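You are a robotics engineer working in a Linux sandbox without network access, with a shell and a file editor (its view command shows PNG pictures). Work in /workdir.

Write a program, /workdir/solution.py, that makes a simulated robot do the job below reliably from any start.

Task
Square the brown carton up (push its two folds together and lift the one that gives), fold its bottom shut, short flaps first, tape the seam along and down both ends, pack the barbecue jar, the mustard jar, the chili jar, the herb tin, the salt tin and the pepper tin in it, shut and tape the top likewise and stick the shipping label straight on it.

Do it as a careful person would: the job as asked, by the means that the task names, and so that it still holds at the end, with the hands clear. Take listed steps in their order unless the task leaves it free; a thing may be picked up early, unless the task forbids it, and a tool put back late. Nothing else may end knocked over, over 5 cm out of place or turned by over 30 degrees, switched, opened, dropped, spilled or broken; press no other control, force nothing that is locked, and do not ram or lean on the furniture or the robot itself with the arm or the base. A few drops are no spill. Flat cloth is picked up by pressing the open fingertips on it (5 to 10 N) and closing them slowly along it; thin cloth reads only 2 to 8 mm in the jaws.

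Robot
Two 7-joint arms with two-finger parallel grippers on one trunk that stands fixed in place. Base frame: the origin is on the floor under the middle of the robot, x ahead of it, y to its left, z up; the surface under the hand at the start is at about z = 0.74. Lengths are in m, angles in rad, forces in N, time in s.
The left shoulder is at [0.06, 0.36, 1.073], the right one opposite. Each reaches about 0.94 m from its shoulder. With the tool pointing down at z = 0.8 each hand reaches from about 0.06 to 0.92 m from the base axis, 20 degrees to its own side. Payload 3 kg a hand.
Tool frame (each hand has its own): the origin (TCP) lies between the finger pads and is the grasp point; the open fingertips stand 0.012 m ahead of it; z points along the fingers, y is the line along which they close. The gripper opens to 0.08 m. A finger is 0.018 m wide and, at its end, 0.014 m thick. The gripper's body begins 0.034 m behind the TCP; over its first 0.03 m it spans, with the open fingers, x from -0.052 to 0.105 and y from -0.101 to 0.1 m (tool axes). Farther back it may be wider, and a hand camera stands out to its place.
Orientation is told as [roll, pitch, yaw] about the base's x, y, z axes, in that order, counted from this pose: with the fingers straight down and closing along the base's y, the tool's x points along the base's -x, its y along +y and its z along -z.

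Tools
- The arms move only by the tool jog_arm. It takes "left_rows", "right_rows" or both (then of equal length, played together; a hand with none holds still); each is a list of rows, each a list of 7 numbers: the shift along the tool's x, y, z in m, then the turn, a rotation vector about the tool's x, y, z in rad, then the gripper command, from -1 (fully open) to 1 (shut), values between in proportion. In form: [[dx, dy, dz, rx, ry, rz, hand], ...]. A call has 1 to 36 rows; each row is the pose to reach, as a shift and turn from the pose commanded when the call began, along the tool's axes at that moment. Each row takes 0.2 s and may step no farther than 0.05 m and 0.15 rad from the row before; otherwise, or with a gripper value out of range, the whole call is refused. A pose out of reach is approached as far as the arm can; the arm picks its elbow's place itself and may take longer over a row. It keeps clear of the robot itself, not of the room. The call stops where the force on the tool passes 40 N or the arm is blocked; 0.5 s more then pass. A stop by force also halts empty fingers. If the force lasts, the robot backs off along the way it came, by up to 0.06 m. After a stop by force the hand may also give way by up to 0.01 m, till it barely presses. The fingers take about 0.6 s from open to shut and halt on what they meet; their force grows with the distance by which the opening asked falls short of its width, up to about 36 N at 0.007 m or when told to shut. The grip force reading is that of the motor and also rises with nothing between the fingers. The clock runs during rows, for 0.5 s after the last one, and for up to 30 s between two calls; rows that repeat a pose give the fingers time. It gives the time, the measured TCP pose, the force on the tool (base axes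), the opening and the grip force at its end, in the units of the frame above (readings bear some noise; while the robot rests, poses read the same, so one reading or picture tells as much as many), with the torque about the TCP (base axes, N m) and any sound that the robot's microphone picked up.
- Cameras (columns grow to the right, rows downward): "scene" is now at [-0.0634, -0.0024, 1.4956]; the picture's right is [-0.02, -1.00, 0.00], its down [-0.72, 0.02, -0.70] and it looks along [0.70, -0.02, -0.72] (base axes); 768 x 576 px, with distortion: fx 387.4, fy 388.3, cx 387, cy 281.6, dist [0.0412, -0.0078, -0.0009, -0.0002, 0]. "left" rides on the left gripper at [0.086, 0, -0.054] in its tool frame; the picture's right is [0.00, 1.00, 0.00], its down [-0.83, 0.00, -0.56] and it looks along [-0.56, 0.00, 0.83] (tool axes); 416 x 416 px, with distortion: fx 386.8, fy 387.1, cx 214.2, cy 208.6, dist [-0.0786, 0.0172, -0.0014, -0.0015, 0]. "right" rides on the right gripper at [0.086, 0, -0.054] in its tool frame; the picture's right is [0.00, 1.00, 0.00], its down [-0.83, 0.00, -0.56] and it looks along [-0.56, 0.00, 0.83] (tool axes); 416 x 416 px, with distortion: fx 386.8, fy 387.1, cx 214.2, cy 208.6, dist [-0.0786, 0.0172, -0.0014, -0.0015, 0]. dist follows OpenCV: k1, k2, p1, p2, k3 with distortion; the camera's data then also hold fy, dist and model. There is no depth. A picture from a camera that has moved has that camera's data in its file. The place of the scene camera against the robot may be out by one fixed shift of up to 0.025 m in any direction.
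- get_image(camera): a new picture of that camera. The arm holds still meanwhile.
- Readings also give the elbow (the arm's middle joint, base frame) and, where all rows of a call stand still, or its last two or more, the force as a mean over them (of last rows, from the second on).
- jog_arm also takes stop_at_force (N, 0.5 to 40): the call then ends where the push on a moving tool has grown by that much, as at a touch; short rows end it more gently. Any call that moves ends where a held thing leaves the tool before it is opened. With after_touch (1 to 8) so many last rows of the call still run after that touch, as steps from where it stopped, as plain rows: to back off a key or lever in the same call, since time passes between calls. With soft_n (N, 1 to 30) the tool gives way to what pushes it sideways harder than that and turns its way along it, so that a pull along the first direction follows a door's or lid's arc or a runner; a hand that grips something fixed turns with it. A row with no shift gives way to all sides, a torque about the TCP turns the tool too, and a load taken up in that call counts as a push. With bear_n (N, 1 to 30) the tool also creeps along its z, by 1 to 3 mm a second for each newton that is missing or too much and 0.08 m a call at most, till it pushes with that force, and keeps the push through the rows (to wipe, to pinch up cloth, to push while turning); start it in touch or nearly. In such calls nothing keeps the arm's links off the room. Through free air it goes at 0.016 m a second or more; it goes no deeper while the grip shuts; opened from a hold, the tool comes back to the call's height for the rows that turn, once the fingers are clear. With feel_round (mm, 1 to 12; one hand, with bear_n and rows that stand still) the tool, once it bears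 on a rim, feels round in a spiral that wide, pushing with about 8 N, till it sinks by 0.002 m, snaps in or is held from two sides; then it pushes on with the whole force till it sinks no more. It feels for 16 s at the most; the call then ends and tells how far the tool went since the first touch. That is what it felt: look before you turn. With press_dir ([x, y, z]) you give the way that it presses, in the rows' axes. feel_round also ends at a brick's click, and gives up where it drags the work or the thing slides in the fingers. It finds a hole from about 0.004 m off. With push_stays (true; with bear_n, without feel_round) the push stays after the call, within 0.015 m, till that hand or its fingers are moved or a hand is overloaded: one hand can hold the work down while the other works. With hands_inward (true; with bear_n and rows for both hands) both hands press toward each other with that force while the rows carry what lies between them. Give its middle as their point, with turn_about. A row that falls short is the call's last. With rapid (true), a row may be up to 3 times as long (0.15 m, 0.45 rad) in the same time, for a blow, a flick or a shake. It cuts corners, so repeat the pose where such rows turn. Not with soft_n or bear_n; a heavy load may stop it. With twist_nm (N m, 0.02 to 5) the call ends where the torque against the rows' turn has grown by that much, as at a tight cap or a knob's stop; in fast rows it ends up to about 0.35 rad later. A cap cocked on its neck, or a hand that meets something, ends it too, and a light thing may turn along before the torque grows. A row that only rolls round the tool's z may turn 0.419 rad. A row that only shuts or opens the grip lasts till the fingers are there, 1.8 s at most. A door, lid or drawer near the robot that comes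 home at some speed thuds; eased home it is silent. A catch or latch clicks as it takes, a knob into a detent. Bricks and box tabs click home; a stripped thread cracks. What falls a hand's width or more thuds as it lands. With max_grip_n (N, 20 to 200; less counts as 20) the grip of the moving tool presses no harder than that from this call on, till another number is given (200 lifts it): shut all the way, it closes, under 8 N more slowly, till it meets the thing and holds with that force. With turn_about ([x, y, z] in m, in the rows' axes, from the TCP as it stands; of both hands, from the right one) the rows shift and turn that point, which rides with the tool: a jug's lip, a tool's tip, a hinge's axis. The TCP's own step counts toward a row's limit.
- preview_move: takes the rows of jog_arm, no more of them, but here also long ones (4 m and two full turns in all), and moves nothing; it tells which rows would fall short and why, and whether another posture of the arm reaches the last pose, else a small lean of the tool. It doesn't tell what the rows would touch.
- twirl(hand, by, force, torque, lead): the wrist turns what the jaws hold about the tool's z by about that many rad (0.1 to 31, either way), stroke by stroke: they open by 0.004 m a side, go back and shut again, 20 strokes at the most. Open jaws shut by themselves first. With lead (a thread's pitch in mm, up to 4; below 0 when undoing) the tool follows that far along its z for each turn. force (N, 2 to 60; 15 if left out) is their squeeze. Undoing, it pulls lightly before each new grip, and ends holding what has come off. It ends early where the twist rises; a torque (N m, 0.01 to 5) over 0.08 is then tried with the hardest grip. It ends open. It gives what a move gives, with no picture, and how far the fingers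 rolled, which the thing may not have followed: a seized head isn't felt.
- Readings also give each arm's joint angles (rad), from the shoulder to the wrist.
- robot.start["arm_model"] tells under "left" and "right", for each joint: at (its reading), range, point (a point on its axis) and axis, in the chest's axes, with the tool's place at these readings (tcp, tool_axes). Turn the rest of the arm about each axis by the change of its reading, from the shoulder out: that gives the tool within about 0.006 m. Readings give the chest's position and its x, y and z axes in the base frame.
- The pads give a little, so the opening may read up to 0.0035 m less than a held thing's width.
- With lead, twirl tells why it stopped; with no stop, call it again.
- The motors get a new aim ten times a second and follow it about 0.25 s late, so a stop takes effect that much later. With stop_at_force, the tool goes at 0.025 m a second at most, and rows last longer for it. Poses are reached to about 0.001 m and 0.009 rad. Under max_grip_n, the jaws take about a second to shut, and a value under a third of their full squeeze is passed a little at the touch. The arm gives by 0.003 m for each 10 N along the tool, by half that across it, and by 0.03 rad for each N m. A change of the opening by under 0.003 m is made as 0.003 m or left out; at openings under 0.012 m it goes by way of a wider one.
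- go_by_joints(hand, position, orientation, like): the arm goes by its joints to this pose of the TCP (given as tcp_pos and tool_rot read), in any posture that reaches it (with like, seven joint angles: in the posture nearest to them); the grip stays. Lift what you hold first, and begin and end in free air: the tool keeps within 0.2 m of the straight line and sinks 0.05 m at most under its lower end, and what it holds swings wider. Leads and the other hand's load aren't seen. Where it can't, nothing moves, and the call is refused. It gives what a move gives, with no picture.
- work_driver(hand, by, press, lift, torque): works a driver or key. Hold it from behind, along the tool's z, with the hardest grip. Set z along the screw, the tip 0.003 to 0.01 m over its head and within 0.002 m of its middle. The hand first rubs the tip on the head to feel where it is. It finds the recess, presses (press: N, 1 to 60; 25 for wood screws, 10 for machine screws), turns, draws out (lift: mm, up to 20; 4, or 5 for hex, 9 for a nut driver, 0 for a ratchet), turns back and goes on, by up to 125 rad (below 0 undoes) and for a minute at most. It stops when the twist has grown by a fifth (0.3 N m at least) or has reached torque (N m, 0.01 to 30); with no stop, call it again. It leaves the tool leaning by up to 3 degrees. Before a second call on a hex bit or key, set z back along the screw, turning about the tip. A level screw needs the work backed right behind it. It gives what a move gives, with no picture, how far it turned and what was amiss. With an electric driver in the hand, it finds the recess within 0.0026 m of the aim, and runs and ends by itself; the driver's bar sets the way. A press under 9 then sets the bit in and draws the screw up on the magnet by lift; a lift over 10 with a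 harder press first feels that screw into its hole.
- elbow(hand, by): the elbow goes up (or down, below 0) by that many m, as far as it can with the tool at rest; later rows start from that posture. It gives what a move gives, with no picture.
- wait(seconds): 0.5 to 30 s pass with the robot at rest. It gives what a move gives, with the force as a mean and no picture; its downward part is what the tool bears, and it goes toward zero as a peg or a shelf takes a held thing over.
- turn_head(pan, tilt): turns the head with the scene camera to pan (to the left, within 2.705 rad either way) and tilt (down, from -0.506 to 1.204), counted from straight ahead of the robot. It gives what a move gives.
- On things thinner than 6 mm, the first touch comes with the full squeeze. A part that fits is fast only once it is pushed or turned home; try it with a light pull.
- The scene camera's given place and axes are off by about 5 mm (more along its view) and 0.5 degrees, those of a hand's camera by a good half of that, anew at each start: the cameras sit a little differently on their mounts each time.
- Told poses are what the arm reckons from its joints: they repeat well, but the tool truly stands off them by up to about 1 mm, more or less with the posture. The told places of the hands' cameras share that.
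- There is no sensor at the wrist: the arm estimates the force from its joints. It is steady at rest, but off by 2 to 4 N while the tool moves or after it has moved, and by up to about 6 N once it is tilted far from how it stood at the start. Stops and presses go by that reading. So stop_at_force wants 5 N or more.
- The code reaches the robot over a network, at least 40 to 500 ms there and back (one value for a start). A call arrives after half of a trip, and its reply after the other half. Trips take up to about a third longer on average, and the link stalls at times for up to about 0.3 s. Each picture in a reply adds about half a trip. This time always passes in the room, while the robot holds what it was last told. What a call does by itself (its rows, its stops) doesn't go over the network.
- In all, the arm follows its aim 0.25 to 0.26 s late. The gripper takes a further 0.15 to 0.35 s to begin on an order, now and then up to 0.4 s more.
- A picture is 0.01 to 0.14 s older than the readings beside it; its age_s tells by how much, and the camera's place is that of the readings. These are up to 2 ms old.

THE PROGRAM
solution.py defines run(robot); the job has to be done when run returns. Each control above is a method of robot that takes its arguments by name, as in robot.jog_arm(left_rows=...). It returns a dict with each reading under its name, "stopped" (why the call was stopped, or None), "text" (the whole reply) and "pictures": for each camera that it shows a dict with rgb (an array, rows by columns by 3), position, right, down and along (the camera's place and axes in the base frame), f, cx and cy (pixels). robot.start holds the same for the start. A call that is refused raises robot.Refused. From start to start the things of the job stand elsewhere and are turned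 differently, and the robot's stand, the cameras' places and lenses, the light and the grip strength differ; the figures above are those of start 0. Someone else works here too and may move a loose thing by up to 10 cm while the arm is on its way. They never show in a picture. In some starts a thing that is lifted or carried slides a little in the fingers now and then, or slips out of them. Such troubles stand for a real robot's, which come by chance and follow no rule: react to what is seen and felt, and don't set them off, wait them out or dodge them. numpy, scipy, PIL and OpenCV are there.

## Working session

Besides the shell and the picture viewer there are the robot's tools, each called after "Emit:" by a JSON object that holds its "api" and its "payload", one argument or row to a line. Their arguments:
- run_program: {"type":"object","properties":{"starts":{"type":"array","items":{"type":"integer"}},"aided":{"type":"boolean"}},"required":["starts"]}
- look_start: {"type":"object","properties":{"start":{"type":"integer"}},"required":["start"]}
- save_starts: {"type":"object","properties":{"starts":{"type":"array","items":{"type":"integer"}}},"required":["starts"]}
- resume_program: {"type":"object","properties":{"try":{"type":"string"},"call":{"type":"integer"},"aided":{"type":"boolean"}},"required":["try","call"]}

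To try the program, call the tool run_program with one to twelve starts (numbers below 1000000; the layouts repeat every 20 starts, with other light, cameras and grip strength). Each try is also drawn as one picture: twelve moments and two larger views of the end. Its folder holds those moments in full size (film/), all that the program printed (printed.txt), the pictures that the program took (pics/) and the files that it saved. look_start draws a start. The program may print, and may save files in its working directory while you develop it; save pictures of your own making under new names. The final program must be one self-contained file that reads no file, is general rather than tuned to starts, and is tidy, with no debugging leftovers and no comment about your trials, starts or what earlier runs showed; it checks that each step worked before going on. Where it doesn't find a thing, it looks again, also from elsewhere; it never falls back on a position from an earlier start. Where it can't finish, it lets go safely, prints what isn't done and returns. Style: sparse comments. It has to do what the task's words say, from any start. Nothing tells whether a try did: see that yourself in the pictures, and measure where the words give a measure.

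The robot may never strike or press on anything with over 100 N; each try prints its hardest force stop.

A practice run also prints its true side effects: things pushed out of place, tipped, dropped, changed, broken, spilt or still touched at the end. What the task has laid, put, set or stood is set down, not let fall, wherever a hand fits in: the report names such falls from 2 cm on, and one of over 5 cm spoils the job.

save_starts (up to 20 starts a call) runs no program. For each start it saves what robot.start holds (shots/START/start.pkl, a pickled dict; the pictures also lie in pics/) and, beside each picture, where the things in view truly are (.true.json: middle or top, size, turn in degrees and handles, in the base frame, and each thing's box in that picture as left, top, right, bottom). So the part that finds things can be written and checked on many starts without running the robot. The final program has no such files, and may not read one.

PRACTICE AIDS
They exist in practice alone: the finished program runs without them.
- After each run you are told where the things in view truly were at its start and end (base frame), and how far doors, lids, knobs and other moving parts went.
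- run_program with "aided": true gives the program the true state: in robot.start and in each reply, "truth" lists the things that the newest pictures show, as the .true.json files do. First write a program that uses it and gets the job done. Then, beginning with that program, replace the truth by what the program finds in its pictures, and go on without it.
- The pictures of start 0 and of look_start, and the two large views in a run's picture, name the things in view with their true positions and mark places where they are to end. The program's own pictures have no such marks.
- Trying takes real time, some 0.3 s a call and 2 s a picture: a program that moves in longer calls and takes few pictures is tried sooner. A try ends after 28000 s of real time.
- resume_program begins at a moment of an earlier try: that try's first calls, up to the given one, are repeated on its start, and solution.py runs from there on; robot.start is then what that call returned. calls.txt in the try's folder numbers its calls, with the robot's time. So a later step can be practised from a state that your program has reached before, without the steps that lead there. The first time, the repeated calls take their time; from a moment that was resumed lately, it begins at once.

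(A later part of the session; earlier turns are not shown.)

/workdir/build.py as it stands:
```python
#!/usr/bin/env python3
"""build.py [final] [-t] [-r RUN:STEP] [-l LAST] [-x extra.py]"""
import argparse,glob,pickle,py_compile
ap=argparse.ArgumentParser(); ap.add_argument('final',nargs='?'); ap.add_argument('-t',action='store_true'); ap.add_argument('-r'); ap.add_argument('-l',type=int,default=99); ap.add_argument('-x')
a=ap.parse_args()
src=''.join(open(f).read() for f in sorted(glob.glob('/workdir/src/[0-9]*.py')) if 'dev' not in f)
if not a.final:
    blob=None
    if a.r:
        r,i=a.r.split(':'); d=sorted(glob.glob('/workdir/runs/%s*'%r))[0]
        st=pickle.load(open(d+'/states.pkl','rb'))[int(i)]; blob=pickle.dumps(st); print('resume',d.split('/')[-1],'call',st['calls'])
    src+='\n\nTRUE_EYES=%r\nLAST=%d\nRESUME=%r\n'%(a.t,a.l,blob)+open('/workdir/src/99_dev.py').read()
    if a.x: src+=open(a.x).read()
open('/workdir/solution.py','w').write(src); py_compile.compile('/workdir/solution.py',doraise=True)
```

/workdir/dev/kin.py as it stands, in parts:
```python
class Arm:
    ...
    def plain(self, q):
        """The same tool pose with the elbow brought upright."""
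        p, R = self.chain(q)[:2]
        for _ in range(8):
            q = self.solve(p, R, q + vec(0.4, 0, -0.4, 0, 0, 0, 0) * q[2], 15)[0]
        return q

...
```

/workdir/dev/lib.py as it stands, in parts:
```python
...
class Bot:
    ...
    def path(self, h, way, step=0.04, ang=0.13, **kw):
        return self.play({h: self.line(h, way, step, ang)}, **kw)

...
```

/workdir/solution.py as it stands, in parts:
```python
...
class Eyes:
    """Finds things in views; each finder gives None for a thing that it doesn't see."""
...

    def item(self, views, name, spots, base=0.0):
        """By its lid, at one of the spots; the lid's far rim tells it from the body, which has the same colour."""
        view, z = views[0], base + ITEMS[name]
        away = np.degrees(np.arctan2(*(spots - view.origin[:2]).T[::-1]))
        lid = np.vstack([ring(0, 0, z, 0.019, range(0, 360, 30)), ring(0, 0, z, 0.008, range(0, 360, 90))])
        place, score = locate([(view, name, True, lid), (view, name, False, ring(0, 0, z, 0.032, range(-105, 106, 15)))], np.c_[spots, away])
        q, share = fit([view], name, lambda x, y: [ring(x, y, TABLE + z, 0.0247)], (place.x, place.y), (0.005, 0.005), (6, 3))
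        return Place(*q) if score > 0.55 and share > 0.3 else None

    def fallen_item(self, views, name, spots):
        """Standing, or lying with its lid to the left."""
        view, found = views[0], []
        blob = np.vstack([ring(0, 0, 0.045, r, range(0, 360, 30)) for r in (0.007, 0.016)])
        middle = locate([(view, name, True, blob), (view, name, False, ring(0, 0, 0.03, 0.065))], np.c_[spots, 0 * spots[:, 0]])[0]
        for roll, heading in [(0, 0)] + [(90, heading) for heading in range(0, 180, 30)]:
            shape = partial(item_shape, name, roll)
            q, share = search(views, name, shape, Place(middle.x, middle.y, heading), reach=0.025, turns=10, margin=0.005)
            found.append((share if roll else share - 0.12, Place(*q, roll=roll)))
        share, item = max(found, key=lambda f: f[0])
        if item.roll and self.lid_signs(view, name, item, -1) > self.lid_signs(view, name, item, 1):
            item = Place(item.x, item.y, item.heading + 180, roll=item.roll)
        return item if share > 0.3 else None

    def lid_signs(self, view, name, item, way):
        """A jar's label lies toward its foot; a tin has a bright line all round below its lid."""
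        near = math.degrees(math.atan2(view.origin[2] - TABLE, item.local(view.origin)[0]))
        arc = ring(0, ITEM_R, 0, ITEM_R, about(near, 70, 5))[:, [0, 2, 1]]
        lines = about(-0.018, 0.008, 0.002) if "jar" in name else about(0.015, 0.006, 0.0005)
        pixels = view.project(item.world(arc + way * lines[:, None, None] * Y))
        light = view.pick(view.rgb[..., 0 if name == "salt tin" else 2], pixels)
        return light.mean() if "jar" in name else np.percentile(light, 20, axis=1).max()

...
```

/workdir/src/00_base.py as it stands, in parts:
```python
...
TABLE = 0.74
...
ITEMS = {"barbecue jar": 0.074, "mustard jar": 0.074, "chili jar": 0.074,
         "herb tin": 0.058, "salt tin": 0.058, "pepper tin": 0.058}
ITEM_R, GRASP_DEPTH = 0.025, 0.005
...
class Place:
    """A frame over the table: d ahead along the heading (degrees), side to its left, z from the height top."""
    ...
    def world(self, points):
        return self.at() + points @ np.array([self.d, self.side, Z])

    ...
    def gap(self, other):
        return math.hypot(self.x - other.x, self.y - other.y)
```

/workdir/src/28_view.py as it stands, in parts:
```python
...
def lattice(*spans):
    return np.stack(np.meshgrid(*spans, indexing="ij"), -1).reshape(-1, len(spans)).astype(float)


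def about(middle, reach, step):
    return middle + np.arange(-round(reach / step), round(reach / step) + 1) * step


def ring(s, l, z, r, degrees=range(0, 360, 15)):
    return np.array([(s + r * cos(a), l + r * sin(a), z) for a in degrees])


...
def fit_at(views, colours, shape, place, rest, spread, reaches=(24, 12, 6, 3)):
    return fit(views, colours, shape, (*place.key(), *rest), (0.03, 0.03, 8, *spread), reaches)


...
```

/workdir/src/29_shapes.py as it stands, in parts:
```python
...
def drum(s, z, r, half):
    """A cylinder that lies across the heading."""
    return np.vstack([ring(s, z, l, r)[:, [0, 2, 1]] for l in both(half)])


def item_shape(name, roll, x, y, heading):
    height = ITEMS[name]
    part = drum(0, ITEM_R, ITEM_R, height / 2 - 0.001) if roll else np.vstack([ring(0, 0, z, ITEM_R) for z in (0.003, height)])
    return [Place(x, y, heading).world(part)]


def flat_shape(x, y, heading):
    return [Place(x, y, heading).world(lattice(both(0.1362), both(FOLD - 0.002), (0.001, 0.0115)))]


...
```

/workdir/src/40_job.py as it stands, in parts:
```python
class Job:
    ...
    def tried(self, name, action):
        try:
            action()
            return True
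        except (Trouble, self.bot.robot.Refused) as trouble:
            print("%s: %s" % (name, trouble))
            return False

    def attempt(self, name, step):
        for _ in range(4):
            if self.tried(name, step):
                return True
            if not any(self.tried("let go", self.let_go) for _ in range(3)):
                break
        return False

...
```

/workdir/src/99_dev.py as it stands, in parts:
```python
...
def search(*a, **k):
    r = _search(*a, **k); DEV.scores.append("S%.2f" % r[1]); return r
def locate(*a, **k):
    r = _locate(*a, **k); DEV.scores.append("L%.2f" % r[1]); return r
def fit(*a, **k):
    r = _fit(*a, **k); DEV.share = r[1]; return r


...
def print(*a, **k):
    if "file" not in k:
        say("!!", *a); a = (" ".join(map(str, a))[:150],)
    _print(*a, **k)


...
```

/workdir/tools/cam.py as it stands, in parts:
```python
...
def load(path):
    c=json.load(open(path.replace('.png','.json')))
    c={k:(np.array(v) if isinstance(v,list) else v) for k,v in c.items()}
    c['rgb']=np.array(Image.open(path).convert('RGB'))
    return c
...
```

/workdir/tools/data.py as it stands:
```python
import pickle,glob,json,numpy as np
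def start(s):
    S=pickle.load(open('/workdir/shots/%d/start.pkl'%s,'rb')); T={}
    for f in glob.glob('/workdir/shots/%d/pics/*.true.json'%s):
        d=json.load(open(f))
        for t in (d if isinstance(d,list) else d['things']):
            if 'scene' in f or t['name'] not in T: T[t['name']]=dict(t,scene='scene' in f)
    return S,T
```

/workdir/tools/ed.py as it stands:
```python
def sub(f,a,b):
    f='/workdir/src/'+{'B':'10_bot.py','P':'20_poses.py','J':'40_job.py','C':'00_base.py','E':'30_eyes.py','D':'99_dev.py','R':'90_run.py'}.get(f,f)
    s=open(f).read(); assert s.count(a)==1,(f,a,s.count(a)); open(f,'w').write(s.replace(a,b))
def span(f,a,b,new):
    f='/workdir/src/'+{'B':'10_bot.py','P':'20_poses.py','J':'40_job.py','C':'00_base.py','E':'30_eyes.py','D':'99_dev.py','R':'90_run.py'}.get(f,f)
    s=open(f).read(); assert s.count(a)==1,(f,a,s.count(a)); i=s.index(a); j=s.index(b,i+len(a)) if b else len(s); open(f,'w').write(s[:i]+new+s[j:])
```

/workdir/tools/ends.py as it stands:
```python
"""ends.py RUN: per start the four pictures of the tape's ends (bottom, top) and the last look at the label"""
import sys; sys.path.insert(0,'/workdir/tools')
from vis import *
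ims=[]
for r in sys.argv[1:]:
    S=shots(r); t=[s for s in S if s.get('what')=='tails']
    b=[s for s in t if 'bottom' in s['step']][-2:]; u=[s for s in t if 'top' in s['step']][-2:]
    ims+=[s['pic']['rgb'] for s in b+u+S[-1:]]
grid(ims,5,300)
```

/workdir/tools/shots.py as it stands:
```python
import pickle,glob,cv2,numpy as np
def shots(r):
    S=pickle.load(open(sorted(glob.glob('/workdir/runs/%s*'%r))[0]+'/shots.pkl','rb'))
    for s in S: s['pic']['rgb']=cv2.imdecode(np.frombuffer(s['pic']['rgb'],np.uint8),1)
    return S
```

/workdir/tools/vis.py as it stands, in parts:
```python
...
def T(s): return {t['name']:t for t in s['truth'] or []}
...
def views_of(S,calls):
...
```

```bash
cd /workdir && cat > tools/fallen.py <<'E'
import sys; sys.path.insert(0,'/workdir/tools')
from vis import *
import os,random
def cases():
    out=[]
    for r in sorted(os.listdir('/workdir/runs')):
        if not ('086'<=r[:3]<='094'): continue
        S=shots(r); n=0
        for g in S:
            if g['cam']!='left' or g.get('what') not in ('lying','fallen_item','item'): continue
            name=g['guess']; t=T(g).get(name)
            if not t or abs(g['read']['left_tcp_pos'][2]-0.96)>0.01 or t['centre'][2]>0.779 or t['centre'][1]<0.08: continue
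            if g['what']=='item':
                if r[:3] not in ('086','094') or abs(g['read']['left_tool_rot'][0])+abs(g['read']['left_tool_rot'][1])>0.1: continue
                n+=1
                if n>4: continue
            out.append((r,g['call'],name,t,views_of(S,[g['call']])[0]))
    return out
if __name__=='__main__':
    rows=[]
    for r,call,name,t,view in cases():
        c=t['centre']; spots=lattice(about(c[0],0.1,0.005),about(c[1],0.1,0.005)); z=ITEMS[name]
        away = np.degrees(np.arctan2(*(spots - view.origin[:2]).T[::-1]))
        lid = np.vstack([ring(0, 0, z, 0.019, range(0, 360, 30)), ring(0, 0, z, 0.008, range(0, 360, 90))])
        place, score = locate([(view, name, True, lid), (view, name, False, ring(0, 0, z, 0.032, range(-105, 106, 15)))], np.c_[spots, away])
        q, share = fit([view], name, lambda x, y: [ring(x, y, TABLE + z, 0.0247)], (place.x, place.y), (0.005, 0.005), (6, 3))
        blob = np.vstack([ring(0, 0, 0.045, r, range(0, 360, 30)) for r in (0.007, 0.016)])
        middle = locate([(view, name, True, blob), (view, name, False, ring(0, 0, 0.03, 0.065))], np.c_[spots, 0 * spots[:, 0]])[0]
        f=[]
        for roll, heading in [(0, 0)] + [(90, heading) for heading in range(0, 180, 30)]:
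            shape = partial(item_shape, name, roll)
            qq, sh = search([view], name, shape, Place(middle.x, middle.y, heading), reach=0.025, turns=10, margin=0.005)
            f.append((sh,qq))
        best=max(f[1:],key=lambda a:a[0])
        st=fit_at([view],name,partial(item_shape,name,0),Place(*q),(),(),(3,))[1]
        rows.append(dict(r=r,call=call,name=name,tilt=t['tilt'],score=score,share=share,stand=f[0][0],stand2=st,lie=best[0],q=q,ql=best[1],view=view,c=c))
    pickle.dump(rows,open('/workdir/v/fallen.pkl','wb'))
E
timeout 570 python3 tools/fallen.py; python3 - <<'E'
import sys; sys.path.insert(0,'/workdir/tools')
from vis import *
import __main__
R=pickle.load(open('v/fallen.pkl','rb'))
for name in ITEMS:
  for lying in (0,1):
    a=np.array([(r['score'],r['share'],r['stand'],r['stand2'],r['lie'],r['lie']-r['stand2']) for r in R if r['name']==name and (45<r['tilt']<135)==lying])
    if len(a): print(name[:5],'lying' if lying else 'stand',len(a),'min',a.min(0).round(2),'max',a.max(0).round(2))
E
```

```text
barbe stand 20 min [ 0.99  0.64  0.62  0.61  0.27 -0.45] max [ 1.    0.83  0.75  0.76  0.43 -0.18]
barbe lying 9 min [ 0.16  0.    0.    0.    0.   -0.02] max [0.82 0.43 0.36 0.34 0.84 0.66]
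musta stand 19 min [ 1.    0.79  0.46  0.48  0.24 -0.36] max [ 1.    1.    0.63  0.62  0.39 -0.09]
musta lying 19 min [0.56 0.14 0.15 0.05 0.36 0.09] max [0.76 0.44 0.4  0.27 0.77 0.62]
chili stand 24 min [ 0.53  0.71  0.53  0.54  0.26 -0.55] max [ 1.    1.    1.    1.    0.47 -0.12]
chili lying 5 min [0.5  0.15 0.18 0.1  0.51 0.25] max [0.78 0.33 0.28 0.33 0.85 0.52]
herb  stand 32 min [ 0.38  0.59  0.21  0.18  0.3  -0.67] max [0.98 0.78 1.   1.   0.54 0.36]
herb  lying 8 min [0.16 0.   0.   0.   0.   0.  ] max [0.83 0.35 0.38 0.38 0.78 0.54]
salt  stand 17 min [ 0.99  0.67  0.77  0.74  0.31 -0.65] max [ 1.    0.79  1.    1.    0.59 -0.36]
salt  lying 7 min [0.69 0.25 0.29 0.3  0.6  0.26] max [0.99 0.41 0.53 0.48 0.84 0.47]
peppe stand 12 min [ 1.    0.64  0.87  0.87  0.32 -0.67] max [ 1.    1.    0.99  1.    0.46 -0.46]
peppe lying 3 min [0.75 0.32 0.36 0.3  0.56 0.27] max [0.94 0.42 0.4  0.35 0.85 0.5 ]
```

```bash
cd /workdir && python3 - <<'E'
import sys; sys.path.insert(0,'tools')
from ed import *
sub('E','def item(self, views, name, spots, base=0.0):','def item(self, views, name, spots, base=0.0, rim=0.3):')
sub('E','if score > 0.55 and share > 0.3 else None','if score > 0.55 and share > rim else None')
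span('E','    def fallen_item(self, views, name, spots):','    def lid_signs','''    def fallen_item(self, views, name, spots):
        """Standing, or lying with its lid to the left."""
        view, standing = views[0], self.item(views, name, spots, rim=0.51)
        if standing:
            return standing
        blob = np.vstack([ring(0, 0, 0.045, r, range(0, 360, 30)) for r in (0.007, 0.016)])
        middle = locate([(view, name, True, blob), (view, name, False, ring(0, 0, 0.03, 0.065))], np.c_[spots, 0 * spots[:, 0]])[0]
        (x, y, heading), share = max((search(views, name, partial(lying_shape, name), Place(middle.x, middle.y, heading),
                                             reach=0.025, turns=10, margin=0.005) for heading in range(0, 180, 30)), key=lambda f: f[1])
        ways = Place(x, y, heading, roll=90), Place(x, y, heading + 180, roll=90)
        return max(ways, key=lambda item: self.lid_signs(view, name, item)) if share > 0.42 else None

''')
sub('E','def lid_signs(self, view, name, item, way):','def lid_signs(self, view, name, item):')
sub('E','arc + way * lines[:, None, None] * Y','arc + lines[:, None, None] * Y')
span('29_shapes.py','def item_shape(name, roll, x, y, heading):','def flat_shape','''def lying_shape(name, x, y, heading):
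    return [Place(x, y, heading).world(drum(0, ITEM_R, ITEM_R, ITEMS[name] / 2 - 0.001))]


''')
sub('J','''        for _ in range(4):
            if self.tried(name, step):''','''        for _ in range(8):
            if self.tried(name, step):''')
E
python3 - <<'E'
import sys; sys.path.insert(0,'/workdir/tools')
from vis import *
R=pickle.load(open('v/fallen.pkl','rb')); E=Eyes.__new__(Eyes); bad=0
for r in R:
    c=r['c']; lying=45<r['tilt']<135
    if not lying and r['share']>0.51 and r['score']>0.55: continue
    f=E.fallen_item([r['view']],r['name'],lattice(about(c[0],0.1,0.005),about(c[1],0.1,0.005)))
    if not f or bool(f.roll)!=lying or f.gap(Place(*c[:2]))>0.005: print(r['r'],r['call'],r['name'],r['tilt'],f and (f.roll,round(f.gap(Place(*c[:2])),3)),np.round([r['score'],r['share'],r['lie']],2))
E
python3 tools/ends.py 094
```

```text
086_start27 48 chili jar 0 (90, 0.008) [0.53 1.   0.45]
087_start43 116 chili jar 90 (90, 0.006) [0.68 0.15 0.52]
087_start43 143 mustard jar 90 None [0.56 0.29 0.36]
087_start58 64 pepper tin 89 (90, 0.005) [0.88 0.42 0.56]
089_start52 582 herb tin 89 None [0.16 0.   0.  ]
089_start52 597 herb tin 89 None [0.76 0.33 0.39]
090_start52 340 barbecue jar 90 None [0.16 0.   0.  ]
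090_start52 343 barbecue jar 90 None [0.16 0.   0.  ]
090_start52 349 barbecue jar 90 (90, 0.073) [0.52 0.38 0.42]
090_start52 364 barbecue jar 90 None [0.58 0.25 0.29]
090_start52 507 herb tin 0 (90, 0.025) [0.38 0.59 0.54]
```

```bash
cd /workdir && python3 - <<'E'
import sys; sys.path.insert(0,'tools')
from ed import *
sub('E','base=0.0, rim=0.3):','base=0.0, least=(0.55, 0.3)):')
sub('E','if score > 0.55 and share > rim else None','if score > least[0] and share > least[1] else None')
sub('E','spots, rim=0.51)','spots, least=(0.35, 0.51))')
sub('E','if share > 0.42 else None','if share > 0.33 else None')
E
./build.py
```

```text
(no output)
```

View /workdir/v/a.png

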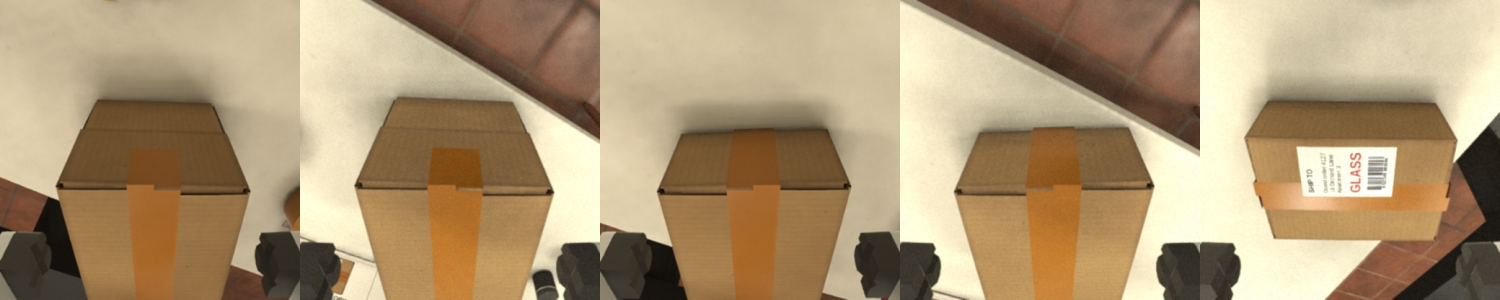

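```bash
cd /workdir && mkdir -p old/src_095 && cp src/*.py old/src_095/ && ./build.py final && wc -l solution.py && python3 -m pyflakes solution.py 2>&1 | head
```

```text
1865 solution.py
python3.13: No module named pyflakes
```

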